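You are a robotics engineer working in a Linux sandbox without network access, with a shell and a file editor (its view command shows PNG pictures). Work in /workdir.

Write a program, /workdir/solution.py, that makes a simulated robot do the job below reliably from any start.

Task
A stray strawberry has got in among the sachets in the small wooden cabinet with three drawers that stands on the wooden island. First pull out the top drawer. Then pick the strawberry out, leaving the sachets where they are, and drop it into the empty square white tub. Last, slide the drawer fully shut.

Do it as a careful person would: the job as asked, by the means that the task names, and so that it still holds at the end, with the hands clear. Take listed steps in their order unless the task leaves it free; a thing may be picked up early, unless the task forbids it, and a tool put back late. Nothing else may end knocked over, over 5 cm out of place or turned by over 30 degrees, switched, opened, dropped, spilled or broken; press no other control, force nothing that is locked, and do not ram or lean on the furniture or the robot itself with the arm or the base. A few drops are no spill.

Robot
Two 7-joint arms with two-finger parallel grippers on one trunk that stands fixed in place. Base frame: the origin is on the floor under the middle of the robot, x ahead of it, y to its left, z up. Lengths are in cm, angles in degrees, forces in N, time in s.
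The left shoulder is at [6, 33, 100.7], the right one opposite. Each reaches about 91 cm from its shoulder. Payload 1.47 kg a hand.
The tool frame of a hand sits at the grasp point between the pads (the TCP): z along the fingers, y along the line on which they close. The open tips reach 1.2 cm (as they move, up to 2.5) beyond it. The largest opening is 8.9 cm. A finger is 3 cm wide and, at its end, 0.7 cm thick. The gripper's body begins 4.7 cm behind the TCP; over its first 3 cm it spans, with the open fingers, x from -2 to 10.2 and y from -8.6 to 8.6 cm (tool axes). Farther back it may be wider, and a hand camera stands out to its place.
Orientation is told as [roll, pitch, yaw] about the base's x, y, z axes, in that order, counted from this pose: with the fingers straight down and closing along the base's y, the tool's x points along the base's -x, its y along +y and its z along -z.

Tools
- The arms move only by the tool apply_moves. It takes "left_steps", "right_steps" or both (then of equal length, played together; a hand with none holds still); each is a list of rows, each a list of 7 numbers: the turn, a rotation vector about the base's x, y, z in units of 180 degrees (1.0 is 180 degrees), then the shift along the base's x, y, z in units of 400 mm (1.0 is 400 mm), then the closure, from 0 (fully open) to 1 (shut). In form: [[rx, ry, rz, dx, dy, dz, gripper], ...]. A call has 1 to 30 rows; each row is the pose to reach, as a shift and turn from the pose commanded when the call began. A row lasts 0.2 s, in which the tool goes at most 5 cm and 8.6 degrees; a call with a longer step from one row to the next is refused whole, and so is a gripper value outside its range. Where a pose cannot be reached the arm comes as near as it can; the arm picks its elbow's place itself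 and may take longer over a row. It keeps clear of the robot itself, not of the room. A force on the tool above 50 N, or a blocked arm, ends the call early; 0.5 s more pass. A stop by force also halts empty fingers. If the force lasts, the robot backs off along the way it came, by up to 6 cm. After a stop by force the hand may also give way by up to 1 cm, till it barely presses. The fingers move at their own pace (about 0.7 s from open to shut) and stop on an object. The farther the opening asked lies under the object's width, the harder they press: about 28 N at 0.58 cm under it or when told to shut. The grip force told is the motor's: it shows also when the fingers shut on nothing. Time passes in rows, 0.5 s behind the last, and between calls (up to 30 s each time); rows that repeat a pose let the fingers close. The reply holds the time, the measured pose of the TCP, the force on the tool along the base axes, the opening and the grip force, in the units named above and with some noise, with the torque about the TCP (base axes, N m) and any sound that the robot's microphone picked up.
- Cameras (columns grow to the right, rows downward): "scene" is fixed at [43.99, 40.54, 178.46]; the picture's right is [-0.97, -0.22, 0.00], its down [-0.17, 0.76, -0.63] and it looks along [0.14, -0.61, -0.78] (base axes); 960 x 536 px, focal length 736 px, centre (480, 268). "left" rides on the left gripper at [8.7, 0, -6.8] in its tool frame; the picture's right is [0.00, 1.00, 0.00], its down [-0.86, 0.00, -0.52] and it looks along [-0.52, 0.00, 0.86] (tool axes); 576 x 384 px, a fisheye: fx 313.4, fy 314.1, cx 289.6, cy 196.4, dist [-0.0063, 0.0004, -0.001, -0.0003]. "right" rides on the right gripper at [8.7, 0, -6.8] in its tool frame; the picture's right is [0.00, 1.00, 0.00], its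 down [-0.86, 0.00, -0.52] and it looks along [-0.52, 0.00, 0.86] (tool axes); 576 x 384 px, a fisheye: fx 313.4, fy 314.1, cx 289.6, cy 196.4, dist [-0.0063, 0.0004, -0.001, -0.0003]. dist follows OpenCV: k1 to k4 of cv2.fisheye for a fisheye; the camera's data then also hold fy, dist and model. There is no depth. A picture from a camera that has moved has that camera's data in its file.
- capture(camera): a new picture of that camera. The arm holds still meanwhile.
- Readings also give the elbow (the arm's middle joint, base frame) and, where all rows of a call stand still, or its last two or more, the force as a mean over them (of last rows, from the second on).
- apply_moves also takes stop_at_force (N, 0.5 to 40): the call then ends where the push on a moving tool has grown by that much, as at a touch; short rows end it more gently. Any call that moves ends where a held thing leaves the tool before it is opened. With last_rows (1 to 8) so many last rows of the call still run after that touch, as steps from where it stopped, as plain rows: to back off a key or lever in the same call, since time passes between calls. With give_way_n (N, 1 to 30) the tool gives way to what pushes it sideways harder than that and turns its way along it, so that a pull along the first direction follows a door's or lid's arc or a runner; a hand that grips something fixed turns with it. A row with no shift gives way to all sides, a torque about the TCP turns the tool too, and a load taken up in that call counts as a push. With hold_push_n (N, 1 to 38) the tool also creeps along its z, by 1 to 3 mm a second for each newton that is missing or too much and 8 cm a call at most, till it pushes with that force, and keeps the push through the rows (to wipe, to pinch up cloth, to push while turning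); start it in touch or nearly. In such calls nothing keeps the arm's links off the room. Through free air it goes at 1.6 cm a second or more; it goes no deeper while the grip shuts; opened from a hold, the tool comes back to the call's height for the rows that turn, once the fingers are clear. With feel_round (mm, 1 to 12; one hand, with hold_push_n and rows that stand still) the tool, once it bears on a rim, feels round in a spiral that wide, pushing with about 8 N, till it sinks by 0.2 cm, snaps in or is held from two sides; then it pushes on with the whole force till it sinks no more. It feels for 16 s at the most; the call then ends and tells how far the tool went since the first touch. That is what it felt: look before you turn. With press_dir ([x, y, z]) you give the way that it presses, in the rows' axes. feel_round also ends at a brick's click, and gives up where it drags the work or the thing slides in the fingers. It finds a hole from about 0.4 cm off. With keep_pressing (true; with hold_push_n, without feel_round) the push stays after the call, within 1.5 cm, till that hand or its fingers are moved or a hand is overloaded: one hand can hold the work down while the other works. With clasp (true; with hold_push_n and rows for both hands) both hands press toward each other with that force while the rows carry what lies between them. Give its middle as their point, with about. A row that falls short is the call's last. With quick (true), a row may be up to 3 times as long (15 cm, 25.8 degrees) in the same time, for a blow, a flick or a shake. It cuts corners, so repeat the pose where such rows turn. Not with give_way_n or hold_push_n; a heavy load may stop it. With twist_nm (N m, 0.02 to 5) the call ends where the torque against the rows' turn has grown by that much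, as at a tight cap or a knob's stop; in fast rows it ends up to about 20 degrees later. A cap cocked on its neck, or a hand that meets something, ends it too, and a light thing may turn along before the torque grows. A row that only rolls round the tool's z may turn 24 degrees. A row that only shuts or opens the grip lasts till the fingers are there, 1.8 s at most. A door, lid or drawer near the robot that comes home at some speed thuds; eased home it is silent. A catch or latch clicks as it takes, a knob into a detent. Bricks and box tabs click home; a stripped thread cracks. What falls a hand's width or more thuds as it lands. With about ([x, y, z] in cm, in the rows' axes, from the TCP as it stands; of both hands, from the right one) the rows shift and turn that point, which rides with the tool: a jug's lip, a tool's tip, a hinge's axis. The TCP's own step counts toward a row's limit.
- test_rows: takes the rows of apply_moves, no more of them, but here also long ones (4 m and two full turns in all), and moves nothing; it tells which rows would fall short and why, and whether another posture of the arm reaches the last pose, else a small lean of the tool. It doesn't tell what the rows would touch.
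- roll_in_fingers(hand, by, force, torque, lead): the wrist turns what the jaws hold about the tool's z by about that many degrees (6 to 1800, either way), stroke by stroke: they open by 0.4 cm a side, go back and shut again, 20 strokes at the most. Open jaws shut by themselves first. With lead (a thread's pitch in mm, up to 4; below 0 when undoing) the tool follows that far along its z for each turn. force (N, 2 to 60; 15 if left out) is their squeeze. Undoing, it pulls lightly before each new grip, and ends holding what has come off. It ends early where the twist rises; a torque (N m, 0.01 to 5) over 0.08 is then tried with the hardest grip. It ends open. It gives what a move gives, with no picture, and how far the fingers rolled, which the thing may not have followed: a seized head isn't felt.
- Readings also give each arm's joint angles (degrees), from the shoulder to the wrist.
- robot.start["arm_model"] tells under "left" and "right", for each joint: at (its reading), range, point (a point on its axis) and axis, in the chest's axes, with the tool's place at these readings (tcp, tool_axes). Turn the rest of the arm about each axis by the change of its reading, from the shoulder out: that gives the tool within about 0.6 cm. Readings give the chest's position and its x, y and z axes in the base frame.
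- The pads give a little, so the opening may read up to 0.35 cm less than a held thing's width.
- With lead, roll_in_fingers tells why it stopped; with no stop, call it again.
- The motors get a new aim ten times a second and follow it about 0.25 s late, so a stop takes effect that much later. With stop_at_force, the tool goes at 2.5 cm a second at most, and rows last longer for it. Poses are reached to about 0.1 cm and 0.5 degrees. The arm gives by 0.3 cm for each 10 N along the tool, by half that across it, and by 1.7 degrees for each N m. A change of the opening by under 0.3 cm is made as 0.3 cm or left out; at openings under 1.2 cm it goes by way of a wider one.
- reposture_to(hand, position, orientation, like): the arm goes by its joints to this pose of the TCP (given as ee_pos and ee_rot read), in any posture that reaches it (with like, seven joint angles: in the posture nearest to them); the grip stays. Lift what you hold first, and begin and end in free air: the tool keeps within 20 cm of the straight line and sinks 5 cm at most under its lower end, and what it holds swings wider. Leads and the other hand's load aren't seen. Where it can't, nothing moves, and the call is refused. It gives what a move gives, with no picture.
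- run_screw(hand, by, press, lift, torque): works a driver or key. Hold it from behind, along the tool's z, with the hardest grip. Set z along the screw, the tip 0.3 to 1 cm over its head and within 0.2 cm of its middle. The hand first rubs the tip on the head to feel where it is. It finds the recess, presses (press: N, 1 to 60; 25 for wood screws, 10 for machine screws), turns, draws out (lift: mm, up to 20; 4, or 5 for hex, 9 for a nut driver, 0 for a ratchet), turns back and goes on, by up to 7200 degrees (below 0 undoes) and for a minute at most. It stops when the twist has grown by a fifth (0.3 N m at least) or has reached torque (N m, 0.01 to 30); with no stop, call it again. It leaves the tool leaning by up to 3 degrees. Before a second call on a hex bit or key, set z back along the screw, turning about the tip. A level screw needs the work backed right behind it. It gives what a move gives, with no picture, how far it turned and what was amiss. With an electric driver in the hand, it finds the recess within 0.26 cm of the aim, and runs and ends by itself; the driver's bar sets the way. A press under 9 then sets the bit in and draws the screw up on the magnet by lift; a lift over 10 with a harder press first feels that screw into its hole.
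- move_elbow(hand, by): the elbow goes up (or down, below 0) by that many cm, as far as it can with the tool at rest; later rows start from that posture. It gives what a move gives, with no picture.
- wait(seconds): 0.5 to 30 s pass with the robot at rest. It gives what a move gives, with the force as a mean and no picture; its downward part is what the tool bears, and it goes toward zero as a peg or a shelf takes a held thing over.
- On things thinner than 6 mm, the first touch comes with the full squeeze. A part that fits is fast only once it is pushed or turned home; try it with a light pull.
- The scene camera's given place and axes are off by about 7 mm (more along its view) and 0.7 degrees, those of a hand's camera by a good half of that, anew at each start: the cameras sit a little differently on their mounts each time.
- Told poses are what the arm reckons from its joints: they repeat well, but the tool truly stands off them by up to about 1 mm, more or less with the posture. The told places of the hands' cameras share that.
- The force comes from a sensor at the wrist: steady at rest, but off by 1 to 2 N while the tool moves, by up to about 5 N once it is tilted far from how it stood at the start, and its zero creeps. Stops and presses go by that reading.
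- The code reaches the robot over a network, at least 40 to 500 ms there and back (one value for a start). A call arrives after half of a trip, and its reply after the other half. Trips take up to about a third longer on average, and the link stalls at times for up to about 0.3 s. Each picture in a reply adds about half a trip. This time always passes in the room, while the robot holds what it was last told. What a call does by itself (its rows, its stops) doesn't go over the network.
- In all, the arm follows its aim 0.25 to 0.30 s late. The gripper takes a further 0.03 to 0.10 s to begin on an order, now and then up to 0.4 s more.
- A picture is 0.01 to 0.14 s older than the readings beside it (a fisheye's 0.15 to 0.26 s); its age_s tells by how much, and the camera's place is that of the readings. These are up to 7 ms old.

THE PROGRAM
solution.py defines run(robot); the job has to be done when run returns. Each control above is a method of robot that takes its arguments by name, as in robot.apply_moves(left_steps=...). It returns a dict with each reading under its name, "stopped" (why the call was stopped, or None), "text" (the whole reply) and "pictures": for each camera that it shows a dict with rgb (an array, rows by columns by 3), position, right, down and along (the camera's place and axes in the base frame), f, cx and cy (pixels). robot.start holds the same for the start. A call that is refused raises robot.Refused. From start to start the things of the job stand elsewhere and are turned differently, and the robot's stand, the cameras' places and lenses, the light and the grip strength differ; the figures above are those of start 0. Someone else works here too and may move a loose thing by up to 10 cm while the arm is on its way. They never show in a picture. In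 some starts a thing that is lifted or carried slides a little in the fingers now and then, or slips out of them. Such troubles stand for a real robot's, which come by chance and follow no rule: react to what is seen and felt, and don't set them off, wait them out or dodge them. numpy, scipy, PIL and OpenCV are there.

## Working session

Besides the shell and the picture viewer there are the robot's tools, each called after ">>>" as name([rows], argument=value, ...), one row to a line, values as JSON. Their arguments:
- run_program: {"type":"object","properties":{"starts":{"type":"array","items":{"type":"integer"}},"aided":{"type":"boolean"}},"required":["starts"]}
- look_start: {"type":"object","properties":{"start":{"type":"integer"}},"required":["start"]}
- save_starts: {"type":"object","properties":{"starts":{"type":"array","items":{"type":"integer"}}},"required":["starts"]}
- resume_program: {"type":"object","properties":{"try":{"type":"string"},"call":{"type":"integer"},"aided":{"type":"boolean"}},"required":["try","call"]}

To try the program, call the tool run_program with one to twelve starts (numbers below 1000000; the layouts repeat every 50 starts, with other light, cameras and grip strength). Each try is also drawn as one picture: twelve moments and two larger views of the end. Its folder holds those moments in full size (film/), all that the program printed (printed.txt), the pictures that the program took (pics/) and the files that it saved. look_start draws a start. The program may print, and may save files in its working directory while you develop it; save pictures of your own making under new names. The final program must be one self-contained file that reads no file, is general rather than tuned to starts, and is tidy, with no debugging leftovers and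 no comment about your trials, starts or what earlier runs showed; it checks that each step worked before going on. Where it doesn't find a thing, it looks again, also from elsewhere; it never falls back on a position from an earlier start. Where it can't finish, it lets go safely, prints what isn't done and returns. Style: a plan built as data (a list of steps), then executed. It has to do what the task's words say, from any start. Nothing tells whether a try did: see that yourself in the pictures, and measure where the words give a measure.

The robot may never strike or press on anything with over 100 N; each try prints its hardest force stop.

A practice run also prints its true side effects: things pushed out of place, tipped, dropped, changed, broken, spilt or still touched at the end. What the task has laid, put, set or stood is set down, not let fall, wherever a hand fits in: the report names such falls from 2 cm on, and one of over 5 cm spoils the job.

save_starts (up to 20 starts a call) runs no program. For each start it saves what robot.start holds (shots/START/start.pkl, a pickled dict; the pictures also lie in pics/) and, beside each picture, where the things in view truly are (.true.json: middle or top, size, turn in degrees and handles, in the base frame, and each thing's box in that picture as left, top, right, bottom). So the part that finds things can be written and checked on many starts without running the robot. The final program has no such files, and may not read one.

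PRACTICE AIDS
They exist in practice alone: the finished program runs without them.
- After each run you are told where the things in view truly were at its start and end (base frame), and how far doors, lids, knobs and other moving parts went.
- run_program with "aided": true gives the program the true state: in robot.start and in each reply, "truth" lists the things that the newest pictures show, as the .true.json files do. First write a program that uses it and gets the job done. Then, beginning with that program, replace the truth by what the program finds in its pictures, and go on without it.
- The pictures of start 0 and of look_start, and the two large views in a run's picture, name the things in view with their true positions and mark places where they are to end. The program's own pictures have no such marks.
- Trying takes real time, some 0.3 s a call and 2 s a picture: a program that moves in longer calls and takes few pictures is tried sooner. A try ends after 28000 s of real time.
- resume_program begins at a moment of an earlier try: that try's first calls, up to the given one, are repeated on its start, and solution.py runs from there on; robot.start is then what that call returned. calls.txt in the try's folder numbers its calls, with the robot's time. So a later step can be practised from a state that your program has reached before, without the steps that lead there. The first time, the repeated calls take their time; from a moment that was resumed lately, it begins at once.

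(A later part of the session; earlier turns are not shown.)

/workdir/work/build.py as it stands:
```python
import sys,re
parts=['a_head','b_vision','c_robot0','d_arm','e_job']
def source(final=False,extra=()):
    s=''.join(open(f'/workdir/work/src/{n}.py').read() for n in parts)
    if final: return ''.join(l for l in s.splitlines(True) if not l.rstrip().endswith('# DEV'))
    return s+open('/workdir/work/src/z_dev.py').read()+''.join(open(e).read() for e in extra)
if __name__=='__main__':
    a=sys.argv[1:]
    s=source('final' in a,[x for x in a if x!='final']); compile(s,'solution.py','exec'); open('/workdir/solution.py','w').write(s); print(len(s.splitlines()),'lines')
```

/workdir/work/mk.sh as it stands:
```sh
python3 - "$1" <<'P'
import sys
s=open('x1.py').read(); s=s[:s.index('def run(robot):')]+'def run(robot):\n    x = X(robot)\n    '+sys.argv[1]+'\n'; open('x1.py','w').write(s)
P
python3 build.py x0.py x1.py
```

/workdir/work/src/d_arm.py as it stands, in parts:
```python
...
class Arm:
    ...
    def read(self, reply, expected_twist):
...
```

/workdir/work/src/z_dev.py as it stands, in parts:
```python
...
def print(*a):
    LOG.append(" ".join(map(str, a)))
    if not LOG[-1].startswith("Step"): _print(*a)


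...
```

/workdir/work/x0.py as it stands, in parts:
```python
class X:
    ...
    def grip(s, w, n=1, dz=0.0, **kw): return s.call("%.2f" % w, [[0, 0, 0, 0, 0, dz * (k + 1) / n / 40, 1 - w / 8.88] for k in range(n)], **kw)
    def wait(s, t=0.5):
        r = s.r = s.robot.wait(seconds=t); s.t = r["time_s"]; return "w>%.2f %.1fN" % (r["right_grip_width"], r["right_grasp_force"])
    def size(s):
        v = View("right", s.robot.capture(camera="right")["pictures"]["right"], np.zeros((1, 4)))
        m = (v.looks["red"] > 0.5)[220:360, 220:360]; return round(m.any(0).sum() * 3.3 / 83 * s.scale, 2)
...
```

```bash
cd /workdir/work; cat x0.py x1.py ed.py summ.py; ls /workdir; ls /workdir/runs 2>/dev/null | tail -30
```

```text
class X:
    def __init__(s, robot): s.robot = robot; s.t = robot.start["time_s"]; s.r = robot.start; s.L = 3.3; s.scale = 1.0
    def call(s, tag, rows, **k):
        r = s.r = s.robot.apply_moves(right_steps=rows, **k)
        out = "%s>%.2f %.1fN %.1fs%s" % (tag, r["right_grip_width"], r["right_grasp_force"], r["time_s"] - s.t, " STOP" if r["stopped"] else ""); s.t = r["time_s"]
        return out
    def grip(s, w, n=1, dz=0.0, **kw): return s.call("%.2f" % w, [[0, 0, 0, 0, 0, dz * (k + 1) / n / 40, 1 - w / 8.88] for k in range(n)], **kw)
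    def wait(s, t=0.5):
        r = s.r = s.robot.wait(seconds=t); s.t = r["time_s"]; return "w>%.2f %.1fN" % (r["right_grip_width"], r["right_grasp_force"])
    def size(s):
        v = View("right", s.robot.capture(camera="right")["pictures"]["right"], np.zeros((1, 4)))
        m = (v.looks["red"] > 0.5)[220:360, 220:360]; return round(m.any(0).sum() * 3.3 / 83 * s.scale, 2)
    def cycles(s, name, count, close, low, opener=lambda s: s.grip(s.L + 0.6), every=10):
        dents = 0; F = []
        for k in range(count):
            log = [opener(s), *close(s), s.wait()]
            F.append(s.r["right_grasp_force"])
            odd = F[-1] < low or any("STOP" in l for l in log)
            if odd or k % every == every - 1:
                log.append(s.grip(4.6)); new = s.size(); log.append("SIZE %.2f" % new)
                if new < s.L - 0.12: dents += 1; s.L = new; log.append("DENT")
            if odd or k < 2 or k % every == every - 1: print(k, " | ".join(log))
            if s.L < 2.6: break
        print("==", name, "dents", dents, "of", k + 1, "F %.1f +- %.1f" % (np.mean(F), np.std(F)))


def series(x, plan):
    for opening, asked, n in plan:
        out = []
        for k in range(n):
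            o = x.grip(opening); a = x.grip(asked); b = x.wait(); out.append(o.split(">")[1][:4] + ">" + a.split(">")[1])
            if x.r["right_grasp_force"] < 2.5 or "STOP" in a:
                x.grip(4.6); print(opening, asked, out, "CRUSHED", x.size()); return
        x.grip(4.6); print(opening, asked, out, x.size())


def run(robot):
    x = X(robot)
    series(x, [(o, 2.9, 4) for o in (4.1, 5.3, 3.75, 4.6, 4.5, 4.7)])
def sub(f,a,b,n=1):
    p='/workdir/work/src/'+f; s=open(p).read(); assert s.count(a)>=1,(f,a)
    if n==1: assert s.count(a)==1,(f,a,s.count(a))
    open(p,'w').write(s.replace(a,b))
def between(f,a,b,new):
    """replace from the start of a up to (not including) b"""
    p='/workdir/work/src/'+f; s=open(p).read(); assert s.count(a)==1,(f,a,s.count(a))
    i=s.index(a); j=s.index(b,i+len(a)); open(p,'w').write(s[:i]+new+s[j:])
import sys,glob,re,os
for d in sorted(sum((glob.glob(f'/workdir/runs/{a}*') for a in sys.argv[1:]),[]),key=lambda p:(p.split('/')[-1][:3],int(p.split('start')[-1]))):
    L=open(d+'/log.txt' if os.path.exists(d+'/log.txt') else d+'/printed.txt').read().splitlines(); print('==',os.path.basename(d),'test_rows',sum('test_rows' in l for l in L),'looks',sum('see #' in l for l in L),L[-2][:90],L[-1])
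    held=False; out=[]
    for l in L:
        t=re.match(r'\[(\d+)\]',l); t=t.group(0) if t else ''
        if l.startswith('Trouble') or 'Traceback' in l or 'unwind' in l: out.append('\n   '+l[:150]+'\n  ')
        if 'heard' in l: out.append(t+'HEARD '+l.split('heard')[1][:25])
        m=re.search(r'grip ([\d.]+) -> ([\d.]+) ([\d.]+) F \[(.*?)\]',l)
        if m:
            a=float(m.group(1)); F=[float(x) for x in m.group(4).split()]
            held=a==0
            if held: out.append(t+'grip dF %s'%[round(x-y,1) for x,y in zip(F,F0)])
            elif a<3.5: out.append(t+'BERRY %s>%s %sN'%m.groups()[:3])
        m=re.search(r'move .* F \[(.*?)\]',l)
        if m:
            F=[float(x) for x in m.group(1).split()]
            if held: out.append('slide%s%s'%([round(x-y,1) for x,y in zip(F,F0)],'S' if 'stopped' in l else ''))
            else: F0=F
        if ' drag ' in l: out.append(l)
        if ' width ' in l: out.append(l.split('] ')[1])
        if 'see #' in l and ('False' in l or 'find' in l): out.append(t+'MISS '+' '.join(l.split()[2:7]))
    print('  ',' '.join(out))
pics
runs
shots
solution.py
start0
work
017_start9
018_start10
018_start12
018_start13
018_start14
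018_start15
018_start17
018_start18
018_start19
018_start21
018_start29
018_start4
018_start7
019_start20
019_start23
019_start24
019_start25
019_start26
019_start27
019_start28
019_start50
019_start65
019_start68
019_start69
019_start79
020_start25
021_start25
022_start25
023_start25
024_start25
```

```bash
cd /workdir/runs; ls -d * | tr '\n' ' '; for d in 020* 021* 022* 023* 024*; do echo "== $d"; cut -c1-300 $d/printed.txt | head -12; done
```

```text
003_start0 004_start0 005_start0 008_start0 009_start0 010_start0 011_start0 012_start0 013_start0 014_start0 015_start0 016_start11 016_start2 016_start5 016_start6 017_start1 017_start11 017_start16 017_start21 017_start22 017_start29 017_start3 017_start5 017_start8 017_start9 018_start10 018_start12 018_start13 018_start14 018_start15 018_start17 018_start18 018_start19 018_start21 018_start29 018_start4 018_start7 019_start20 019_start23 019_start24 019_start25 019_start26 019_start27 019_start28 019_start50 019_start65 019_start68 019_start69 019_start79 020_start25 021_start25 022_start25 023_start25 024_start25 == 020_start25
3.26
0.4 ['2.59 17.5N 0.0N']
crushed 2.82
== 021_start25
3.3 4.60>4.59 0.0N 1.7s
0.4 ['2.96 2.2N 2.1s STOP 1.9N', 'CRUSHED [-0.3, 0.4, -0.2] 2.94', '2.74 7.6N 2.0s 7.1N', '2.74 7.4N 2.1s 7.2N', '2.77 7.0N 1.3s 7.2N', '2.74 7.7N 1.8s 7.9N', '2.74 7.6N 1.9s 7.5N', '2.74 7.8N 2.3s 7.7N', '2.77 7.5N 1.9s 7.1N'] 2.82
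0.48 ['2.63 7.6N 2.1s 7.8N', '2.63 8.6N 2.1s 8.1N', '2.63 8.4N 2.1s 8.1N', '2.63 8.5N 1.3s 8.4N', '2.63 8.3N 2.1s 7.4N', '2.66 6.5N 1.9s 6.5N', '2.63 7.4N 1.9s 6.8N', '2.66 6.4N 2.0s 6.3N'] 2.82
0.56 ['2.59 8.3N 2.0s 8.5N', '2.59 9.9N 1.9s 9.3N', '2.59 9.7N 1.9s 9.5N', '2.59 8.0N 1.9s 7.8N', '2.59 9.9N 1.3s 9.5N', '2.59 7.6N 1.9s 7.9N'] 2.78
0.64 ['2.59 10.2N 2.1s 10.1N', '2.55 11.4N 1.5s 11.3N', '2.52 8.3N 2.0s 8.6N', '2.52 10.0N 2.1s 9.3N'] 2.7
0.72 ['2.44 7.9N 2.0s 8.0N', '2.44 9.9N 1.3s 9.7N', '2.44 9.7N 2.1s 9.6N'] 2.5
0.8 ['2.37 9.3N 2.1s 8.9N', '2.37 8.1N 1.9s 8.4N', '2.37 8.1N 1.8s 8.9N'] 2.47
0.9 ['2.29 10.2N 2.0s 9.9N', '2.29 10.3N 1.3s 10.0N'] 2.39
1.0 ['2.18 10.3N 1.8s 10.1N', '2.18 11.6N 1.5s 11.8N'] 2.31
== 022_start25
5.10>5.11 0.1N 1.5s 4.60>4.59 0.1N 1.2s
0.4 ['3.03 6.8N 1.6s 7.2N', '2.89 0.1N 1.9s 1.0N', 'CRUSHED [-0.2, 0.4, -0.1] 2.94', '2.74 6.4N 2.1s 6.3N', '2.74 6.0N 1.9s 6.0N', '2.74 5.9N 2.1s 6.5N', '2.74 6.6N 2.1s 6.0N', '2.66 7.3N 2.0s 7.3N', '2.74 6.1N 2.0s 5.9N', '2.74 6.2N 1.8s 6.0N', '2.74 6.3N 1.8s 6.3N', '2.74 6.5N 2.1s 6.5N', '2.74 7.
== 023_start25
3.3 2.60>2.77 7.5N 2.7s w>2.77 6.8N w>2.77 6.7N w>2.77 7.0N 4.60>4.59 0.0N 1.3s 2.94
== 024_start25
4.1 2.9 ['4.11>3.11 0.1N 2.2s STOP'] CRUSHED 2.78
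```

```bash
cd /workdir/runs; grep -h -E "grip (2|3)\.[0-9]+ ->" 01[5-9]*/log.txt /dev/null -H | cut -c1-150 | sed 's/\/log.txt//' | awk '{print $1,$3,$5,$6,$7,$8,$9,$10,$11}' | column -c 200 | head -50
```

```text
bash: column: command not found
```

```bash
cd /workdir/runs; for d in 01[5-9]*; do f=$d/log.txt; [ -f $f ] || f=$d/printed.txt; echo -n "$d: "; grep -E "grip (2|3)\.[0-9]+ ->" $f | sed -E 's/.*grip ([0-9.]+) -> ([0-9.]+) ([0-9.]+) F.*/\1>\2 \3N/' | tr '\n' ';'; echo; done | paste - - - ; for d in 00[89]* 01[0-4]*; do echo "== $d"; cut -c1-260 $d/printed.txt | head -14; done
```

```text
015_start0: 	016_start11: 	016_start2: 2.79>3.08 7.3N;
016_start5: 	016_start6: 2.8>3.07 6.1N;	017_start1: 2.75>2.99 7.9N;
017_start11: 2.77>2.97 5.3N;	017_start16: 2.82>3.09 7.7N;	017_start21: 
017_start22: 2.82>3.08 8.0N;	017_start29: 2.74>2.92 8.5N;	017_start3: 2.63>2.97 8.1N;
017_start5: 2.7>3.01 9.0N;	017_start8: 2.6>2.96 11.7N;	017_start9: 2.82>3.08 7.6N;
018_start10: 2.82>3.08 7.2N;	018_start12: 2.82>3.05 6.4N;	018_start13: 2.82>3.07 5.7N;
018_start14: 2.82>3.07 7.1N;	018_start15: 2.82>3.04 7.3N;	018_start17: 2.82>3.08 8.4N;
018_start18: 2.82>3.08 7.1N;	018_start19: 2.82>3.07 9.7N;	018_start21: 2.82>3.08 7.5N;
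018_start29: 2.82>3.04 7.2N;	018_start4: 2.82>3.08 5.7N;	018_start7: 2.82>3.13 6.2N;
019_start20: 2.82>3.07 9.5N;	019_start23: 2.82>3.08 8.3N;	019_start24: 2.82>3.11 5.6N;
019_start25: 2.82>2.89 12.5N;2.3>2.52 9.8N;	019_start26: 2.82>3.08 6.4N;	019_start27: 2.82>3.1 6.7N;
019_start28: 2.82>3.13 7.4N;	019_start50: 2.82>3.08 6.4N;	019_start65: 2.82>3.12 6.8N;
019_start68: 2.82>3.08 7.9N;	019_start69: 2.82>3.08 9.1N;	019_start79: 2.82>3.0 5.3N;
== 008_start0
Step: find the cabinet and the tub
[0]   see #0 scene cabinet found (184, 0.9) [77.41 -7.57  1.28  0.   -0.08] handle err [ 0.73 -0.27  0.  ] travel true 0.0 berry [81.2, -7.3, 112.4]
[0]   see #0 scene tub found (54, 0.83) [67.51  2.89 15.83  0.01  0.  ] err [ 0.41 -0.21]
[0] arms [np.float64(2.9), np.float64(-3.8)]
[10] move left [ 24.   41.  128.7   0.    0.    0. ] -> [ 0.01  0.03 -0.06  0.1   0.    0.1 ] [  56.  -46.  -23.   88.  -23.  134. -156.] F [0. 0. 0.] grip 8.88 0.1 None []
Step: pull out the top drawer
[14] move right [  53.6   -8.   123.5   70.     1.5 -178.7] -> [-13.09  -5.9    1.26 -51.26  -1.1  130.87] [ 59. -23. -16.  96. -18.  91. -91.] F [ 0.  -0.1 -0.3] grip 8.88 0.1 None []
[19] move right [  53.6   -8.   123.5   70.     1.5 -178.7] -> [ -4.4   -1.92   0.44 -17.11  -0.29  43.81] [ 37. -26.   0. 119. -40.  48.  10.] F [-0.6  0.1 -0.2] grip 8.88 0.1 None []
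[23] move right [  53.6   -8.   123.5   70.     1.5 -178.7] -> [ 0.01  0.04 -0.04 -0.3   0.05 -0.03] [ 20. -22.  11. 123. -65.  29.  78.] F [-0.6 -0.3 -0.2] grip 8.88 0.0 None []
[23]   see #3 right cabinet True (222, 0.86) [76.76 -7.38  0.78 -0.04 -0.08] handle err [ 0.1  -0.04 -0.04] travel true 0.0 berry [81.2, -7.3, 112.4]
[23] grip 4.0 -> 4.0 0.1 F [-0.5  0.1 -0.1]
[23] approach [ 71.6  -7.4 114.2  80.    1.1 -89.2] spare 18.1 clear 0.71
[31] move right [ 64.7  -7.5 115.4  80.    1.1 -89.2] -> [ 0.01  0.01 -0.05  0.1  -0.18 -0.43] [  14.    0.   14.  113. -113.   30.   31.] F [-0.5  0.1 -0.3] grip 4.0 0.0 None []
[31]   see #4 right cabinet True (121, 0.83) [76.71 -7.36  0.77 -0.04 -0.08] handle err [ 0.05 -0.02 -0.04] travel true 0.0 berry [81.2, -7.3, 112.4]
== 009_start0
   SIZE 3.15 0.79
grip 3.50 n1 eps0.3 69.9 3.48 0.1 [-0.1, -0.1, 0.1] None []
grip 3.20 n1 eps0.3 71.5 3.24 0.5 [-0.4, -0.1, 0.1] None []
   wait 72.7 3.24 1.0 [-0.1, -0.1, 0.0] None []
   wait 73.9 3.24 1.2 [-0.3, -0.2, 0.0] None []
   wait 75.1 3.24 0.7 [-0.2, -0.1, 0.0] None []
grip 4.60 n1 eps0.0 76.3 4.63 0.1 [0.0, 0.0, 0.3] None []
   SIZE 3.14 0.79
grip 3.50 n2 eps0.0 78.0 3.52 0.1 [-0.3, 0.0, 0.1] None []
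grip 3.20 n2 eps0.0 79.7 3.24 0.2 [-0.3, 0.2, 0.5] stopped in row 2 (right hand): the held thing left the tool; the commanded pose is now the measured one []
   wait 80.9 3.24 0.0 [-0.3, -0.1, 0.2] None []
   wait 82.2 3.24 0.0 [0.0, -0.3, 0.1] None []
   wait 83.5 3.24 0.1 [-0.3, 0.0, 0.1] None []
grip 4.60 n1 eps0.0 84.7 4.63 0.1 [-0.1, -0.1, 0.1] None []
== 010_start0
3.32
1 0.3 3.52>3.48 0.1N 2.0s | 3.22>3.24 1.2N 1.6s | wait>3.24 0.8N | 4.60>4.63 0.1N 1.2s SIZE 3.29
1 0.3 3.49>3.52 0.1N 1.8s | 3.19>3.19 1.7N 1.6s | wait>3.19 1.6N | 4.60>4.60 0.1N 1.2s SIZE 3.3
1 0.3 3.50>3.48 0.0N 1.8s | 3.20>3.24 0.6N 1.6s | wait>3.24 1.6N | 4.60>4.63 0.1N 1.2s SIZE 3.28
1 0.3 3.38>3.44 0.0N 1.3s | 3.03>3.12 3.6N 1.5s | wait>3.12 4.3N | 4.60>4.60 0.1N 1.2s SIZE 3.28
1 0.3 3.38>3.40 0.0N 1.8s | 3.03>3.12 3.2N 1.0s | wait>3.17 3.5N | 4.60>4.60 0.1N 1.2s SIZE 3.3
1 0.3 3.40>3.40 0.0N 1.9s | 3.05>3.17 2.9N 1.5s | wait>3.17 3.3N | 4.60>4.63 0.1N 1.2s SIZE 3.3
1 0.3 3.50>3.52 0.1N 1.4s | 3.20>3.29 1.0N 1.0s | 2.90>3.08 4.1N 1.5s | wait>3.04 4.7N | 4.60>4.63 0.0N 1.6s SIZE 3.22
1 0.3 3.42>3.44 0.0N 1.9s | 3.12>3.08 4.0N 1.6s | 2.82>3.00 5.6N 1.5s | wait>3.00 5.9N | 4.60>4.63 0.0N 1.3s SIZE 3.23
1 0.3 2.93>3.00 4.3N 2.0s | wait>3.00 4.2N | 4.60>4.60 0.1N 1.2s SIZE 3.22
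1 0.3 2.92>3.04 3.6N 1.8s | wait>3.04 3.2N | 4.60>4.60 0.1N 1.2s SIZE 3.2
1 0 3.30>3.31 0.2N 1.5s | 2.95>3.04 3.7N 1.6s | wait>3.04 2.9N | 4.60>4.60 0.0N 1.2s SIZE 3.19
1 0 3.29>3.31 0.0N 1.6s | 2.94>3.04 3.0N 1.5s | wait>3.04 3.4N | 4.60>4.63 0.0N 1.2s SIZE 3.19
1 0 3.29>3.31 0.1N 1.5s | 2.94>3.04 3.4N 1.0s | wait>3.04 2.6N | 4.60>4.63 0.1N 1.2s SIZE 3.2
== 011_start0
3.32
3.65>3.67 0.1N 1.6s | 3.34>3.31 0.3N 1.6s | 3.03>3.12 4.7N 0.9s | still>3.12 5.0N 1.7s | move>3.12 5.0N 2.1s | 4.60>4.56 0.1N 1.2s SIZE 
3.70>3.67 0.0N 1.2s | 3.39>3.36 0.0N 1.0s | 3.08>3.17 2.8N 1.5s | move>3.17 2.1N 2.1s | 4.60>4.56 0.1N 1.2s SIZE 
3.60>3.55 0.0N 1.2s | 3.29>3.31 0.7N 1.5s | 2.98>2.95 0.7N 1.8s STOP | move>3.00 0.1N 2.2s | 4.60>4.56 0.0N 1.1s SIZE 3.0
3.75>3.76 0.0N 1.6s | 3.44>3.48 0.1N 0.9s | 3.13>3.08 0.0N 1.0s | still>3.08 0.0N 1.6s | move>3.08 0.0N 2.2s | 4.60>4.56 0.1N 1.2s SIZE 
3.65>3.67 0.0N 1.2s | 3.34>3.36 0.1N 1.5s | 3.03>3.00 0.4N 1.5s | move>3.00 0.9N 2.2s | 4.60>4.60 0.1N 1.6s SIZE 
3.70>3.72 0.0N 1.2s | 3.39>3.40 0.0N 1.5s | 3.08>3.12 0.0N 1.0s | move>3.12 0.1N 2.2s | 4.60>4.60 0.0N 1.2s SIZE 3.02
3.60>3.60 0.0N 1.6s | 3.29>3.31 0.0N 1.5s | 2.98>3.00 0.0N 1.6s | still>3.00 0.2N 1.6s | move>3.00 0.9N 2.1s | 4.60>4.60 0.0N 1.2s SIZE 
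3.75>3.72 0.1N 1.2s | 3.44>3.40 0.0N 1.0s | 3.13>3.12 0.1N 1.0s | move>3.12 0.0N 2.1s | 4.60>4.60 0.2N 1.2s SIZE 
3.65>3.60 0.1N 1.2s | 3.34>3.31 0.1N 1.5s | 3.03>3.00 0.2N 1.6s | move>3.00 0.0N 2.1s | 4.60>4.60 0.1N 1.2s SIZE 2.98
3.70>3.72 0.0N 1.6s | 3.39>3.40 0.1N 0.9s | 3.08>3.12 0.0N 1.0s | still>3.12 0.0N 1.6s | move>3.12 0.0N 2.2s | 4.60>4.60 0.1N 1.2s SIZE 
3.60>3.60 0.0N 1.1s | 3.29>3.31 0.0N 1.6s | 2.98>3.00 0.0N 0.9s | move>3.00 0.0N 2.2s | 4.60>4.60 0.0N 1.2s SIZE 
3.75>3.72 0.0N 1.2s | 3.44>3.40 0.1N 1.0s | 3.13>3.12 0.1N 1.5s | move>3.12 0.0N 2.3s | 4.60>4.60 0.1N 1.2s SIZE 3.0
3.65>3.60 0.0N 1.5s | 3.34>3.31 0.0N 1.6s | 3.03>3.00 0.0N 1.5s | still>3.00 0.0N 1.6s | move>3.00 0.0N 2.2s | 4.60>4.60 0.1N 1.6s SIZE 
== 012_start0
3.32
0 3.92>3.89 0.1N 2.0s | 3.04>3.17 2.9N 1.6s | wait>3.17 3.5N
1 3.92>3.92 0.1N 1.5s | 3.04>3.17 3.5N 1.6s | wait>3.17 3.3N
2 3.92>3.92 0.0N 1.5s | 3.04>3.12 4.3N 1.0s | wait>3.12 4.4N
3 3.92>3.89 0.0N 1.7s | 3.04>3.17 3.5N 1.5s | wait>3.17 3.5N
4 3.92>3.92 0.0N 1.5s | 3.04>3.17 3.2N 1.5s | wait>3.17 2.9N
5 3.92>3.92 0.0N 1.5s | 3.04>2.95 0.0N 2.4s STOP | wait>2.95 0.1N | 4.60>4.56 0.1N 1.2s | SIZE 2.82
6 3.42>3.36 0.1N 1.9s | 2.54>2.64 9.6N 1.2s | wait>2.52 0.1N | 4.60>4.60 0.0N 1.4s | SIZE 2.57
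7 3.17>3.19 0.1N 1.3s | 2.29>2.33 1.4N 1.9s STOP | wait>2.33 0.8N | 4.60>4.60 0.1N 1.2s | SIZE 2.56
8 3.16>3.19 0.2N 1.3s | 2.28>2.35 1.4N 1.5s | wait>2.35 0.5N | 4.60>4.63 0.0N 1.2s | SIZE 2.58
9 3.18>3.12 0.0N 1.8s | 2.30>2.35 0.5N 1.6s | wait>2.35 0.8N | 4.60>4.56 0.1N 1.2s | SIZE 2.57
10 3.17>3.17 0.1N 1.3s | 2.29>2.33 1.7N 1.0s | wait>2.33 1.4N
11 3.17>3.19 0.1N 1.0s | 2.29>2.35 0.6N 1.0s | wait>2.35 0.6N | 4.60>4.63 0.0N 1.2s | SIZE 2.58
12 3.18>3.17 0.0N 1.9s | 2.30>2.35 0.6N 1.6s | wait>2.35 0.8N | 4.60>4.56 0.1N 1.2s | SIZE 2.58
== 013_start0
3.3
4.60>4.60 0.1N 1.50s 3.18
0 3.45>3.48 0.1N 1.70s | 3.02>3.17 3.1N 1.40s | wait>3.17 3.6N
1 3.45>3.40 0.0N 1.50s | 3.02>3.12 4.6N 1.40s | wait>3.12 4.7N
2 3.45>3.48 0.2N 1.50s | 3.02>3.12 3.5N 1.40s | wait>3.12 3.5N
3 3.45>3.40 0.1N 1.50s | 3.02>3.17 2.9N 1.20s | wait>3.17 2.9N
4 3.45>3.44 0.0N 0.90s | 3.02>3.24 0.1N 1.90s STOP | wait>2.95 0.1N | 4.60>4.56 0.1N 1.20s | SIZE 2.78
5 2.93>2.95 0.0N 1.50s | 2.50>2.68 5.5N 1.40s | wait>2.68 5.0N
6 2.93>2.95 0.0N 1.00s | 2.50>2.68 6.4N 2.00s | wait>2.68 6.3N
7 2.93>2.92 0.0N 1.50s | 2.50>2.64 6.8N 1.60s | wait>2.64 7.6N
8 2.93>2.92 0.0N 1.60s | 2.50>2.68 6.0N 2.10s | wait>2.68 6.5N
9 2.93>2.92 0.1N 1.60s | 2.50>2.68 5.9N 1.80s | wait>2.68 6.1N
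10 2.93>2.92 0.1N 1.50s | 2.50>2.68 5.6N 1.90s | wait>2.68 5.5N
11 2.93>2.92 0.0N 1.60s | 2.50>2.68 5.4N 1.70s | wait>2.68 4.9N
== 014_start0
3.3
0 3.90>3.89 0.1N 1.6s | 3.25>3.31 0.3N 1.2s | 2.93>3.04 13.2N 1.8s | w>2.95 0.1N | 4.60>4.56 0.1N 1.2s | SIZE 2.70 | DENT
1 3.30>3.29 0.1N 1.6s | 2.65>2.71 1.1N 1.2s | 2.33>2.56 6.7N 1.7s | w>2.56 6.6N
9 3.30>3.29 0.1N 1.2s | 2.65>2.71 1.3N 1.1s | 2.33>2.56 7.5N 1.8s | w>2.56 6.8N | 4.60>4.60 0.1N 1.2s | SIZE 2.74
19 3.30>3.29 0.2N 1.2s | 2.65>2.64 1.2N 1.1s | 2.33>2.52 8.8N 1.0s | w>2.52 8.5N | 4.60>4.56 0.0N 1.1s | SIZE 2.66
29 3.30>3.29 0.1N 1.2s | 2.65>2.64 1.4N 1.2s | 2.33>2.52 7.0N 1.7s | w>2.52 8.0N | 4.60>4.56 0.2N 1.2s | SIZE 2.70
39 3.30>3.29 0.1N 1.4s | 2.65>2.71 1.4N 1.2s | 2.33>2.56 7.1N 1.7s | w>2.56 6.6N | 4.60>4.60 0.1N 1.1s | SIZE 2.70
== touch then deeper dents 1 of 40 F 6.8 +- 1.2
0 4.60>4.60 0.1N 1.4s | 2.28>2.52 8.3N 1.9s | w>2.52 8.5N
1 4.60>4.56 0.2N 1.2s | 2.28>2.52 9.7N 2.1s | w>2.52 9.8N
9 4.60>4.56 0.1N 1.2s | 2.28>2.52 9.0N 1.8s | w>2.52 9.2N | 4.60>4.56 0.0N 1.4s | SIZE 2.66
19 4.60>4.63 0.1N 1.2s | 2.28>2.52 9.4N 1.7s | w>2.52 9.5N | 4.60>4.63 0.1N 1.2s | SIZE 2.62
29 4.60>4.56 0.0N 1.4s | 2.28>2.52 9.9N 1.9s | w>2.52 9.2N | 4.60>4.56 0.0N 1.2s | SIZE 2.58
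39 4.60>4.63 0.1N 1.2s | 2.28>2.52 9.7N 2.0s | w>2.52 9.8N | 4.60>4.63 0.0N 1.2s | SIZE 2.62
```

```bash
cd /workdir/runs; ls 021_start25 021_start25/pics 012_start0/pics | tr '\n' ' '; python3 - <<'P'
from PIL import Image
import glob
rows=[]
for d in ['021_start25','022_start25','012_start0','014_start0']:
    f=sorted(glob.glob(f'/workdir/runs/{d}/pics/*right.png'))[:5]
    rows.append([Image.open(x).crop((200,200,380,380)).resize((270,270),Image.LANCZOS) for x in f])
im=Image.new('RGB',(270*5,270*4))
for j,r in enumerate(rows):
    for i,x in enumerate(r): im.paste(x,(270*i,270*j))
im.save('/workdir/work/z.png')
P
```

```text
021_start25: calls.txt film film.png pics printed.txt solution.py  021_start25/pics: 053_right.json 053_right.png 054_right.json 054_right.png 061_right.json 061_right.png 089_right.json 089_right.png 119_right.json 119_right.png 142_right.json 142_right.png 158_right.json 158_right.png 170_right.json 170_right.png 182_right.json 182_right.png 191_right.json 191_right.png 200_right.json 200_right.png ls: cannot access '012_start0/pics': No such file or directory
```

View /workdir/work/z.png

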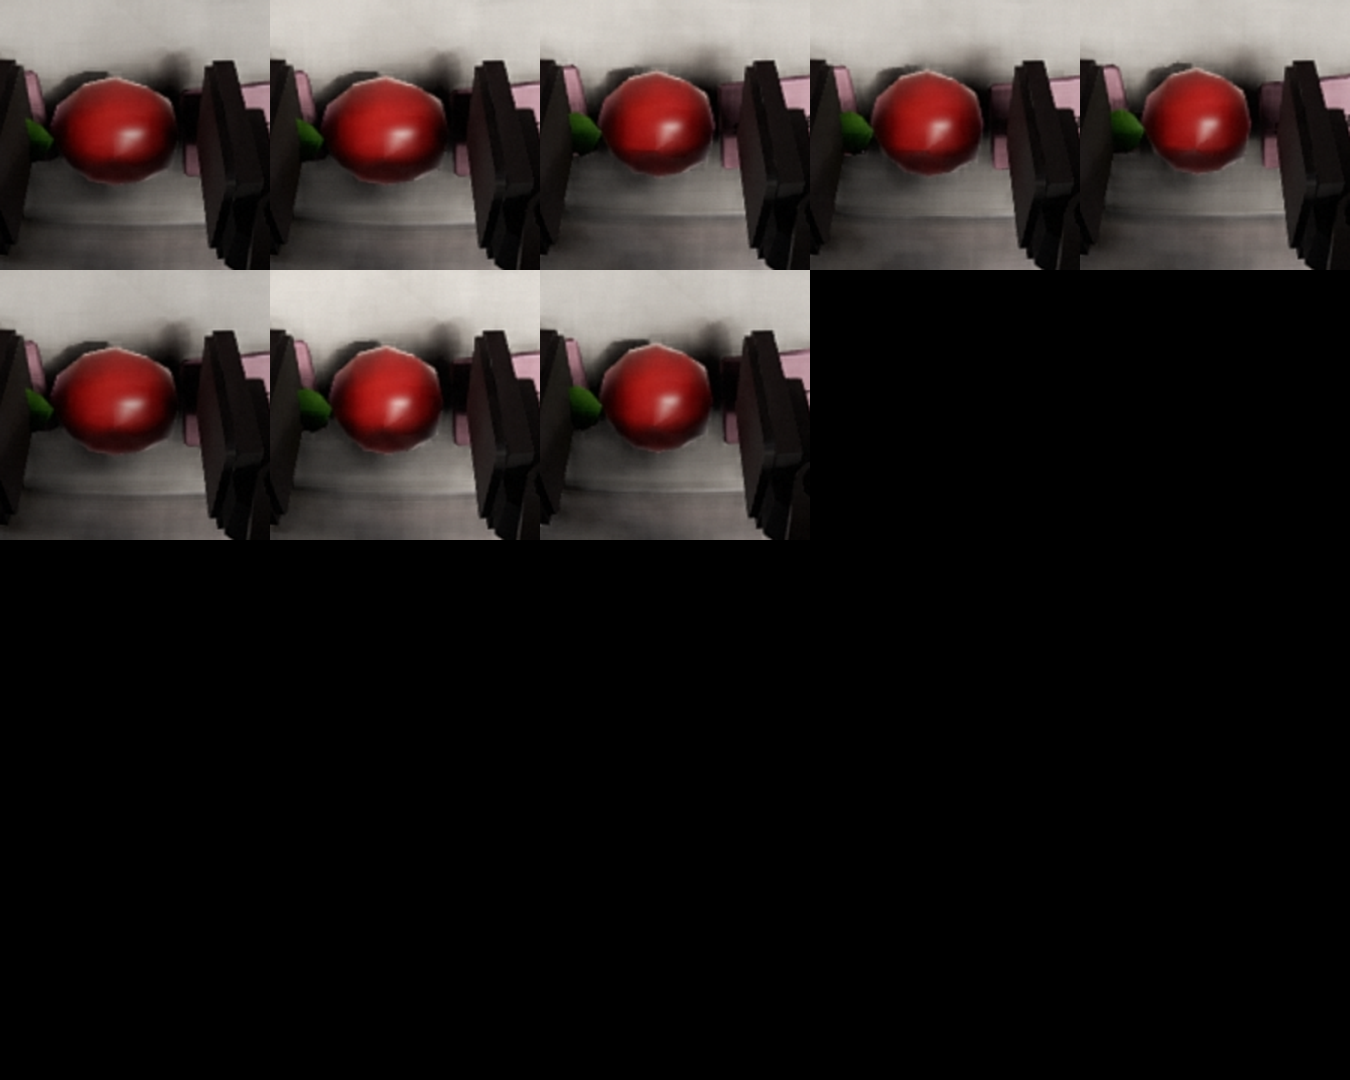

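```bash
cd /workdir/work; cat > x1.py <<'P'


def poll(x, n):
    out = []
    for k in range(n):
        r = x.robot.test_rows(right_steps=[[0, 0, 0, 0, 0, 0, 0.6]])
        if "right_grip_width" not in r: r = x.robot.wait(seconds=0.5)
        out.append("%.1f:%.2f/%.1f" % (r["time_s"] - x.t, r["right_grip_width"], r["right_grasp_force"]))
    x.t = r["time_s"]; x.r = r
    return " ".join(out)


def run(robot):
    x = X(robot)
    print(list(robot.test_rows(right_steps=[[0, 0, 0, 0, 0, 0, 0.6]]).keys())[:8], list(robot.capture(camera="right").keys())[:8])
    L = 3.3
    for k in range(14):
        a = x.grip(L - 0.33, dz=0.03); b = poll(x, 6); x.grip(4.6, dz=-0.03); x.wait(); L = x.size(); print(a, b, L)
P
python3 build.py x0.py x1.py
```

```text
1534 lines
```

>>> resume_program(try="019_start25", call=38)

```text
start 25: the program ran to its end; ended at 299 s after 226 calls; force stops 0; side effects: berry broken; picture: runs/025_start25/film.png
truly, at the start (base frame, cm): sweetener drawer middle [80.5, -1.5, 113.2], slid to 0.0 (shut 0.0, open 12.0); strawberry middle [81.9, -1.4, 112.4], turned -86.0 degrees; plastic tub middle [61.6, -3.6, 93.0], turned -25.0 degrees
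truly, at the end (base frame, cm): sweetener drawer middle [66.9, -2.5, 113.2], slid to 11.99 (shut 0.0, open 12.0); strawberry middle [68.4, -2.4, 112.4], turned -85.0 degrees; plastic tub middle [61.6, -3.6, 93.0], turned -25.0 degrees; sweetener sachet middle [68.2, -6.9, 111.3], turned -80.0 degrees; sweetener sachet middle [67.4, 2.0, 111.3], turned -75.0 degrees; sweetener sachet middle [74.2, -6.4, 111.3], turned -74.0 degrees; sweetener sachet middle [73.4, 2.6, 111.3], turned -79.0 degrees; salt drawer middle [78.9, -1.4, 102.6], slid to 0.0 (shut 0.0, open 12.0); sachet caddy middle [84.7, -0.9, 104.5], turned -85.0 degrees; pepper drawer middle [78.9, -1.4, 92.0], slid to 0.0 (shut 0.0, open 12.0); pager middle [80.1, 18.1, 88.9], turned -86.0 degrees; pager middle [91.1, 18.8, 88.9], turned -86.0 degrees; call key middle [72.9, 30.9, 91.7], slid to -0.0 (shut 0.0, open 0.3); 9 key middle [76.6, 31.1, 91.7], slid to -0.0 (shut 0.0, open 0.3); 6 key middle [80.3, 31.4, 91.7], slid to -0.0 (shut 0.0, open 0.3); 0 key middle [72.7, 34.6, 91.7], slid to -0.0 (shut 0.0, open 0.3)
truly, parts that move: sweetener drawer slides from 0 (shut) to 120 (open) mm: 0 at the start, 0 to 119.9 on the way, 119.9 at the end; salt drawer slides from 0 (shut) to 120 (open) mm: 0 at the start, 0 to 0 on the way, 0 at the end; pepper drawer slides from 0 (shut) to 120 (open) mm: 0 at the start, 0 to 0 on the way, 0 at the end; call key slides from 0 (shut) to 3 (open) mm: -0 at the start, -0 to -0 on the way, -0 at the end; 9 key slides from 0 (shut) to 3 (open) mm: -0 at the start, -0 to -0 on the way, -0 at the end; 6 key slides from 0 (shut) to 3 (open) mm: -0 at the start, -0 to -0 on the way, -0 at the end; 0 key slides from 0 (shut) to 3 (open) mm: -0 at the start, -0 to -0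 on the way, -0 at the end
['stopped', 'text', 'every row is in reach', 'pictures'] ['stopped', 'text', 'taken', 'pictures']
2.97>2.96 0.1N 3.1s STOP 1.8:2.96/0.1 3.5:2.96/0.0 5.3:2.96/0.1 6.9:2.96/0.0 8.6:2.96/0.1 10.3:2.96/0.1 2.9
2.57>2.74 4.1N 2.6s 1.7:2.74/4.0 3.4:2.74/4.3 5.1:2.74/4.1 6.8:2.74/4.3 8.5:2.74/4.6 10.1:2.74/4.6 2.9
2.57>2.66 4.8N 2.1s 1.7:2.66/5.2 3.3:2.66/4.9 5.1:2.66/4.8 6.7:2.66/4.9 8.5:2.66/4.9 10.1:2.66/5.4 2.86
2.53>2.66 6.7N 1.9s 1.7:2.66/6.2 3.4:2.66/5.9 5.0:2.66/6.1 6.6:2.66/5.8 8.3:2.66/6.1 9.9:2.66/5.8 2.9
2.57>2.74 4.1N 1.9s 1.6:2.74/4.2 3.2:2.74/4.5 4.9:2.74/4.1 6.6:2.74/4.5 8.3:2.74/3.9 10.0:2.74/4.5 2.9
2.57>2.59 0.8N 2.6s STOP 1.6:2.59/1.2 3.3:2.59/0.9 5.1:2.59/0.7 6.8:2.59/1.2 8.5:2.59/1.2 10.1:2.59/1.2 2.7
2.37>2.48 4.5N 1.8s 1.6:2.48/4.6 3.3:2.48/5.1 4.9:2.48/4.4 6.6:2.48/5.1 8.3:2.48/5.1 10.0:2.48/4.9 2.7
2.37>2.52 3.8N 1.8s 1.6:2.52/3.2 3.3:2.52/3.5 5.1:2.52/3.9 6.7:2.52/3.8 8.4:2.52/3.4 10.1:2.52/3.9 2.7
2.37>2.37 0.1N 2.9s STOP 1.6:2.41/0.6 3.3:2.41/0.3 5.0:2.41/0.9 6.7:2.41/0.9 8.4:2.41/0.5 10.1:2.41/0.8 2.43
2.10>2.26 7.5N 1.8s 1.7:2.26/6.9 3.3:2.26/6.6 5.0:2.26/7.1 6.8:2.26/6.5 8.4:2.26/6.7 10.1:2.26/7.2 2.39
2.06>2.26 5.9N 2.4s 1.6:2.26/6.1 3.4:2.26/6.4 5.2:2.26/6.3 6.8:2.26/6.5 8.5:2.26/6.3 10.2:2.26/6.0 2.43
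2.10>2.26 6.8N 2.0s 1.7:2.26/6.5 3.3:2.26/6.6 5.0:2.26/6.6 6.7:2.26/6.6 8.4:2.26/6.6 10.0:2.26/7.0 2.47
2.14>2.29 4.5N 2.0s 1.7:2.29/4.5 3.4:2.29/3.8 5.1:2.29/4.5 6.8:2.29/4.7 8.4:2.29/4.6 10.1:2.29/4.1 2.47
2.14>2.29 4.8N 1.8s 1.6:2.29/5.3 3.3:2.29/4.5 5.1:2.29/5.6 6.7:2.29/4.3 8.3:2.29/4.9 10.0:2.29/4.7 2.47
```

```bash
cd /workdir/work; cat > x1.py <<'P'


def ladder(x, plan, L=3.3, opening=1.3):
    for under, n in plan:
        F, G, odd = [], [], []
        for k in range(n):
            x.grip(L + opening); a = x.grip(L - under); f, w = x.r["right_grasp_force"], x.r["right_grip_width"]
            if "STOP" in a or f > 9 or (len(F) > 2 and f < 0.3 * np.mean(F)):
                x.grip(4.6); x.wait(); new = x.size(); odd.append("#%d %s size %.2f" % (k, a, new))
                if new < L - 0.1: break
            else: F.append(f); G.append(w - L + under)
        x.grip(4.6); x.wait(); new = x.size()
        print("under", under, "n", len(F), "F", np.percentile(F or [0], [0, 50, 100]).round(1), "gap", np.percentile(G or [0], [0, 50, 100]).round(2), odd[:4], len(odd), "size", new)
        if new < L - 0.1: L = new


def run(robot):
    x = X(robot)
P
bash mk.sh 'ladder(x, [(0.12, 40), (0.16, 40), (0.2, 40), (0.24, 40), (0.2, 40)])'
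```

```text
1535 lines
```

>>> resume_program(try="019_start25", call=38)

```text
start 25: the program ran to its end; ended at 143 s after 46 calls; force stops 0; side effects: berry broken; picture: runs/026_start25/film.png
truly, at the start (base frame, cm): sweetener drawer middle [80.5, -1.5, 113.2], slid to 0.0 (shut 0.0, open 12.0); strawberry middle [81.9, -1.4, 112.4], turned -86.0 degrees; plastic tub middle [61.6, -3.6, 93.0], turned -25.0 degrees
truly, at the end (base frame, cm): sweetener drawer middle [66.9, -2.5, 113.2], slid to 11.99 (shut 0.0, open 12.0); strawberry middle [68.4, -2.4, 112.4], turned -85.0 degrees; plastic tub middle [61.6, -3.6, 93.0], turned -25.0 degrees; sweetener sachet middle [68.2, -6.9, 111.3], turned -80.0 degrees; sweetener sachet middle [67.4, 2.0, 111.3], turned -75.0 degrees; sweetener sachet middle [74.2, -6.4, 111.3], turned -74.0 degrees; sweetener sachet middle [73.4, 2.6, 111.3], turned -79.0 degrees; salt drawer middle [78.9, -1.4, 102.6], slid to 0.0 (shut 0.0, open 12.0); sachet caddy middle [84.7, -0.9, 104.5], turned -85.0 degrees; pepper drawer middle [78.9, -1.4, 92.0], slid to 0.0 (shut 0.0, open 12.0); pager middle [80.1, 18.1, 88.9], turned -86.0 degrees; pager middle [91.1, 18.8, 88.9], turned -86.0 degrees; call key middle [72.9, 30.9, 91.7], slid to -0.0 (shut 0.0, open 0.3); 9 key middle [76.6, 31.1, 91.7], slid to -0.0 (shut 0.0, open 0.3); 6 key middle [80.3, 31.4, 91.7], slid to -0.0 (shut 0.0, open 0.3); 0 key middle [72.7, 34.6, 91.7], slid to -0.0 (shut 0.0, open 0.3)
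truly, parts that move: sweetener drawer slides from 0 (shut) to 120 (open) mm: 0 at the start, 0 to 119.9 on the way, 119.9 at the end; salt drawer slides from 0 (shut) to 120 (open) mm: 0 at the start, 0 to 0 on the way, 0 at the end; pepper drawer slides from 0 (shut) to 120 (open) mm: 0 at the start, 0 to 0 on the way, 0 at the end; call key slides from 0 (shut) to 3 (open) mm: -0 at the start, -0 to -0 on the way, -0 at the end; 9 key slides from 0 (shut) to 3 (open) mm: -0 at the start, -0 to -0 on the way, -0 at the end; 6 key slides from 0 (shut) to 3 (open) mm: -0 at the start, -0 to -0 on the way, -0 at the end; 0 key slides from 0 (shut) to 3 (open) mm: -0 at the start, -0 to -0 on the way, -0 at the end
under 0.12 n 0 F [0. 0. 0.] gap [0. 0. 0.] ['#0 3.18>3.11 0.1N 1.7s STOP size 2.98'] 1 size 2.94
under 0.16 n 1 F [2.5 2.5 2.5] gap [0.07 0.07 0.07] ['#1 2.78>3.03 0.1N 2.0s STOP size 2.66'] 1 size 2.66
under 0.2 n 2 F [2.5 2.7 2.9] gap [0.06 0.06 0.06] ['#2 2.46>2.48 0.1N 2.0s STOP size 2.39'] 1 size 2.39
under 0.24 n 0 F [0. 0. 0.] gap [0. 0. 0.] ['#0 2.15>2.18 0.1N 2.2s STOP size 2.19'] 1 size 2.19
under 0.2 n 0 F [0. 0. 0.] gap [0. 0. 0.] ['#0 1.99>2.00 1.6N 2.0s STOP size 2.03'] 1 size 2.03
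```

```bash
cd /workdir/runs/019_start25; head -20 calls.txt | cut -c1-100 | tr '\n' ';'; grep -E "grip [0-9.]+ ->" log.txt | head -4 | cut -c1-120
```

```text
1 5.9 s test_rows;2 9.4 s apply_moves;3 9.8 s test_rows;4 14.7 s apply_moves;5 19.3 s apply_moves;6 19.7 s capture;7 21.4 s apply_moves;8 21.8 s test_rows;9 26.7 s apply_moves;10 27.0 s capture;11 32.0 s apply_moves;12 33.5 s apply_moves;13 38.2 s apply_moves;14 40.0 s apply_moves;15 42.9 s apply_moves;16 43.2 s capture;17 43.8 s test_rows;18 49.0 s apply_moves;19 49.3 s capture;20 50.9 s apply_moves;[19] grip 4.0 -> 4.0 0.1 F [0.  0.1 0. ] [  53.47   -3.94  123.46   69.82    5.04 -175.47]
[32] grip 0.0 -> 0.78 28.2 F [0.1 0.1 0.7] [ 72.36  -1.82 114.25  79.82   5.39 -85.93]
[38] grip 4.0 -> 4.0 0.1 F [ 0.1  0.3 -0.1] [ 60.52  -2.68 114.24  79.81   5.53 -85.83]
[49] grip 4.0 -> 4.0 0.0 F [0.  0.2 0. ] [  61.09   -2.73  126.54   44.99    3.16 -176.28]
```

```bash
cd /workdir/work; cat > x2.py <<'P'


def run(robot):
    x = X(robot)
    for asked in [0.95, 0.88, 0.82, 0.76, 0.7, 0.6, 0.5, 0.4, 0.3, 0.15]:
        out = []
        for k in range(6):
            x.grip(2.2); x.grip(asked); a = "%.2f/%.0f" % (x.r["right_grip_width"], x.r["right_grasp_force"]); x.wait()
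            out.append(a + ",%.0f" % x.r["right_grasp_force"])
        print(asked, " ".join(out))
    x.grip(4)
P
python3 build.py x0.py x2.py
```

```text
1527 lines
```

>>> resume_program(try="019_start25", call=11)

```text
start 25: the program ran to its end; ended at 276 s after 181 calls; force stops 0; side effects: none; picture: runs/027_start25/film.png
truly, at the start (base frame, cm): sweetener drawer middle [80.5, -1.5, 113.2], slid to 0.0 (shut 0.0, open 12.0); strawberry middle [81.9, -1.4, 112.4], turned -86.0 degrees; plastic tub middle [61.6, -3.6, 93.0], turned -25.0 degrees
truly, at the end (base frame, cm): sweetener drawer middle [80.5, -1.5, 113.2], slid to 0.0 (shut 0.0, open 12.0); strawberry middle [81.9, -1.4, 112.4], turned -86.0 degrees; plastic tub middle [61.6, -3.6, 93.0], turned -25.0 degrees; sweetener sachet middle [81.1, 3.1, 111.3], turned -77.0 degrees; sweetener sachet middle [81.7, -5.9, 111.3], turned -81.0 degrees; salt drawer middle [80.5, -1.5, 102.6], slid to 0.0 (shut 0.0, open 12.0); sachet caddy middle [86.4, -1.1, 104.5], turned -86.0 degrees; salt sachet middle [87.1, 3.5, 100.7], turned -71.0 degrees; salt sachet middle [87.7, -5.5, 100.7], turned -81.0 degrees; pepper drawer middle [80.5, -1.5, 92.0], slid to 0.0 (shut 0.0, open 12.0); pepper sachet middle [87.1, 3.5, 90.1], turned -71.0 degrees; pepper sachet middle [87.7, -5.5, 90.1], turned -105.0 degrees; pager middle [80.1, 18.1, 88.9], turned -86.0 degrees; pager middle [91.1, 18.8, 88.9], turned -86.0 degrees; call key middle [72.9, 30.9, 91.7], slid to -0.0 (shut 0.0, open 0.3); 9 key middle [76.6, 31.1, 91.7], slid to -0.0 (shut 0.0, open 0.3)
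truly, parts that move: sweetener drawer slides from 0 (shut) to 120 (open) mm: 0 at the start, 0 to 0.1 on the way, 0 at the end; salt drawer slides from 0 (shut) to 120 (open) mm: 0 at the start, 0 to 0 on the way, 0 at the end; pepper drawer slides from 0 (shut) to 120 (open) mm: 0 at the start, 0 to 0 on the way, 0 at the end; call key slides from 0 (shut) to 3 (open) mm: -0 at the start, -0 to -0 on the way, -0 at the end; 9 key slides from 0 (shut) to 3 (open) mm: -0 at the start, -0 to -0 on the way, -0 at the end; 6 key slides from 0 (shut) to 3 (open) mm: -0 at the start, -0 to -0 on the way, -0 at the end; 0 key slides from 0 (shut) to 3 (open) mm: -0 at the start, -0 to -0 on the way, -0 at the end; 3 key slides from 0 (shut) to 3 (open) mm: -0 at the start, -0 to -0 on the way, -0 at the end
0.95 0.96/0,0 0.96/0,0 0.93/0,0 1.00/0,0 1.00/0,0 1.00/0,0
0.88 0.85/0,0 0.89/0,0 0.93/0,0 0.89/0,0 0.93/0,0 0.89/0,0
0.82 0.81/0,0 0.78/0,0 0.78/0,0 0.78/0,1 0.78/1,1 0.78/1,1
0.76 0.78/1,1 0.78/1,1 0.78/1,1 0.78/2,1 0.78/1,0 0.78/0,0
0.7 0.78/1,0 0.78/1,1 0.78/1,1 0.78/1,1 0.78/1,1 0.78/1,1
0.6 0.78/23,23 0.78/23,23 0.78/23,23 0.78/23,23 0.78/23,23 0.78/22,23
0.5 0.78/24,24 0.78/23,23 0.78/24,23 0.78/23,24 0.78/24,24 0.78/24,23
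0.4 0.78/23,24 0.78/23,24 0.78/24,24 0.78/24,24 0.78/24,24 0.78/23,24
0.3 0.78/24,24 0.78/24,24 0.78/24,24 0.78/24,23 0.78/24,24 0.78/24,24
0.15 0.78/28,27 0.78/27,28 0.78/28,28 0.78/28,27 0.78/28,28 0.78/28,28
```

```bash
cd /workdir/work; cat > x1.py <<'P'


def trial(x, offset, under, close=None):
    x.grip(x.L + offset); a = close(x) if close else x.grip(x.L - under); f = x.r["right_grasp_force"]; x.wait(); g = x.r["right_grasp_force"]
    if "STOP" in a or abs(f - g) > 3 or g < 1.8 or g > 13:
        x.grip(4.6); x.wait(); x.L = x.size()
        return "T(%.0f,%.0f>%.2f)" % (f, g, x.L)
    return "%.0f" % g


def sweep_(x, offsets, under, n):
    print("under", under, " | ".join("%.2f: " % o + " ".join(trial(x, o, under) for k in range(n)) for o in offsets))


def run(robot):
    x = X(robot)
P
bash mk.sh 'sweep_(x, [1.66, 1.9, 2.1, 2.3, 2.5, 2.7, 0.2, 0.4, 0.6, 0.8, 1.0, 1.15, 1.3, 1.45, 1.66, 1.3], 0.4, 4)'
```

```text
1533 lines
```

>>> resume_program(try="019_start25", call=38)

```text
start 25: the program ran to its end; ended at 383 s after 195 calls; force stops 0; side effects: berry broken; berry is still touched; picture: runs/028_start25/film.png
truly, at the start (base frame, cm): sweetener drawer middle [80.5, -1.5, 113.2], slid to 0.0 (shut 0.0, open 12.0); strawberry middle [81.9, -1.4, 112.4], turned -86.0 degrees; plastic tub middle [61.6, -3.6, 93.0], turned -25.0 degrees
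truly, at the end (base frame, cm): sweetener drawer middle [66.9, -2.5, 113.2], slid to 11.99 (shut 0.0, open 12.0); strawberry middle [68.6, -2.4, 112.4], turned -85.0 degrees; plastic tub middle [61.6, -3.6, 93.0], turned -25.0 degrees; sweetener sachet middle [68.3, -6.9, 111.3], turned -80.0 degrees; sweetener sachet middle [67.4, 2.1, 111.3], turned -76.0 degrees; sweetener sachet middle [74.2, -6.4, 111.3], turned -74.0 degrees; sweetener sachet middle [73.4, 2.6, 111.3], turned -79.0 degrees; salt drawer middle [78.9, -1.4, 102.6], slid to 0.0 (shut 0.0, open 12.0); sachet caddy middle [84.7, -0.9, 104.5], turned -85.0 degrees; pepper drawer middle [78.9, -1.4, 92.0], slid to 0.0 (shut 0.0, open 12.0); pager middle [80.1, 18.1, 88.9], turned -86.0 degrees; pager middle [91.1, 18.8, 88.9], turned -86.0 degrees; call key middle [72.9, 30.9, 91.7], slid to -0.0 (shut 0.0, open 0.3); 9 key middle [76.6, 31.1, 91.7], slid to -0.0 (shut 0.0, open 0.3); 6 key middle [80.3, 31.4, 91.7], slid to -0.0 (shut 0.0, open 0.3); 0 key middle [72.7, 34.6, 91.7], slid to -0.0 (shut 0.0, open 0.3)
truly, parts that move: sweetener drawer slides from 0 (shut) to 120 (open) mm: 0 at the start, 0 to 119.9 on the way, 119.9 at the end; salt drawer slides from 0 (shut) to 120 (open) mm: 0 at the start, 0 to 0 on the way, 0 at the end; pepper drawer slides from 0 (shut) to 120 (open) mm: 0 at the start, 0 to 0 on the way, 0 at the end; call key slides from 0 (shut) to 3 (open) mm: -0 at the start, -0 to -0 on the way, -0 at the end; 9 key slides from 0 (shut) to 3 (open) mm: -0 at the start, -0 to -0 on the way, -0 at the end; 6 key slides from 0 (shut) to 3 (open) mm: -0 at the start, -0 to -0 on the way, -0 at the end; 0 key slides from 0 (shut) to 3 (open) mm: -0 at the start, -0 to -0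 on the way, -0 at the end
under 0.4 1.66: 2 2 4 T(0,0>2.78) | 1.90: 6 6 7 6 | 2.10: 6 6 7 6 | 2.30: 6 6 6 6 | 2.50: 6 7 6 5 | 2.70: 7 8 6 6 | 0.20: 6 6 7 6 | 0.40: 6 6 6 6 | 0.60: 6 6 6 6 | 0.80: 6 6 6 6 | 1.00: 7 7 7 6 | 1.15: 7 6 6 6 | 1.30: 6 6 6 6 | 1.45: 6 6 6 6 | 1.66: 8 7 6 6 | 1.30: 7 6 6 7
```

```bash
cd /workdir/work; python3 - <<'P'
s=open('x1.py').read()
s=s.replace('''return "%.0f" % g''','''return "%.2f/%.0f" % (x.r["right_grip_width"], g)''')
open('x1.py','w').write(s)
P
bash mk.sh 'sweep_(x, [0.2, 0.2, 0.6, 1.0, 1.3], 0.46, 4)'
```

```text
1533 lines
```

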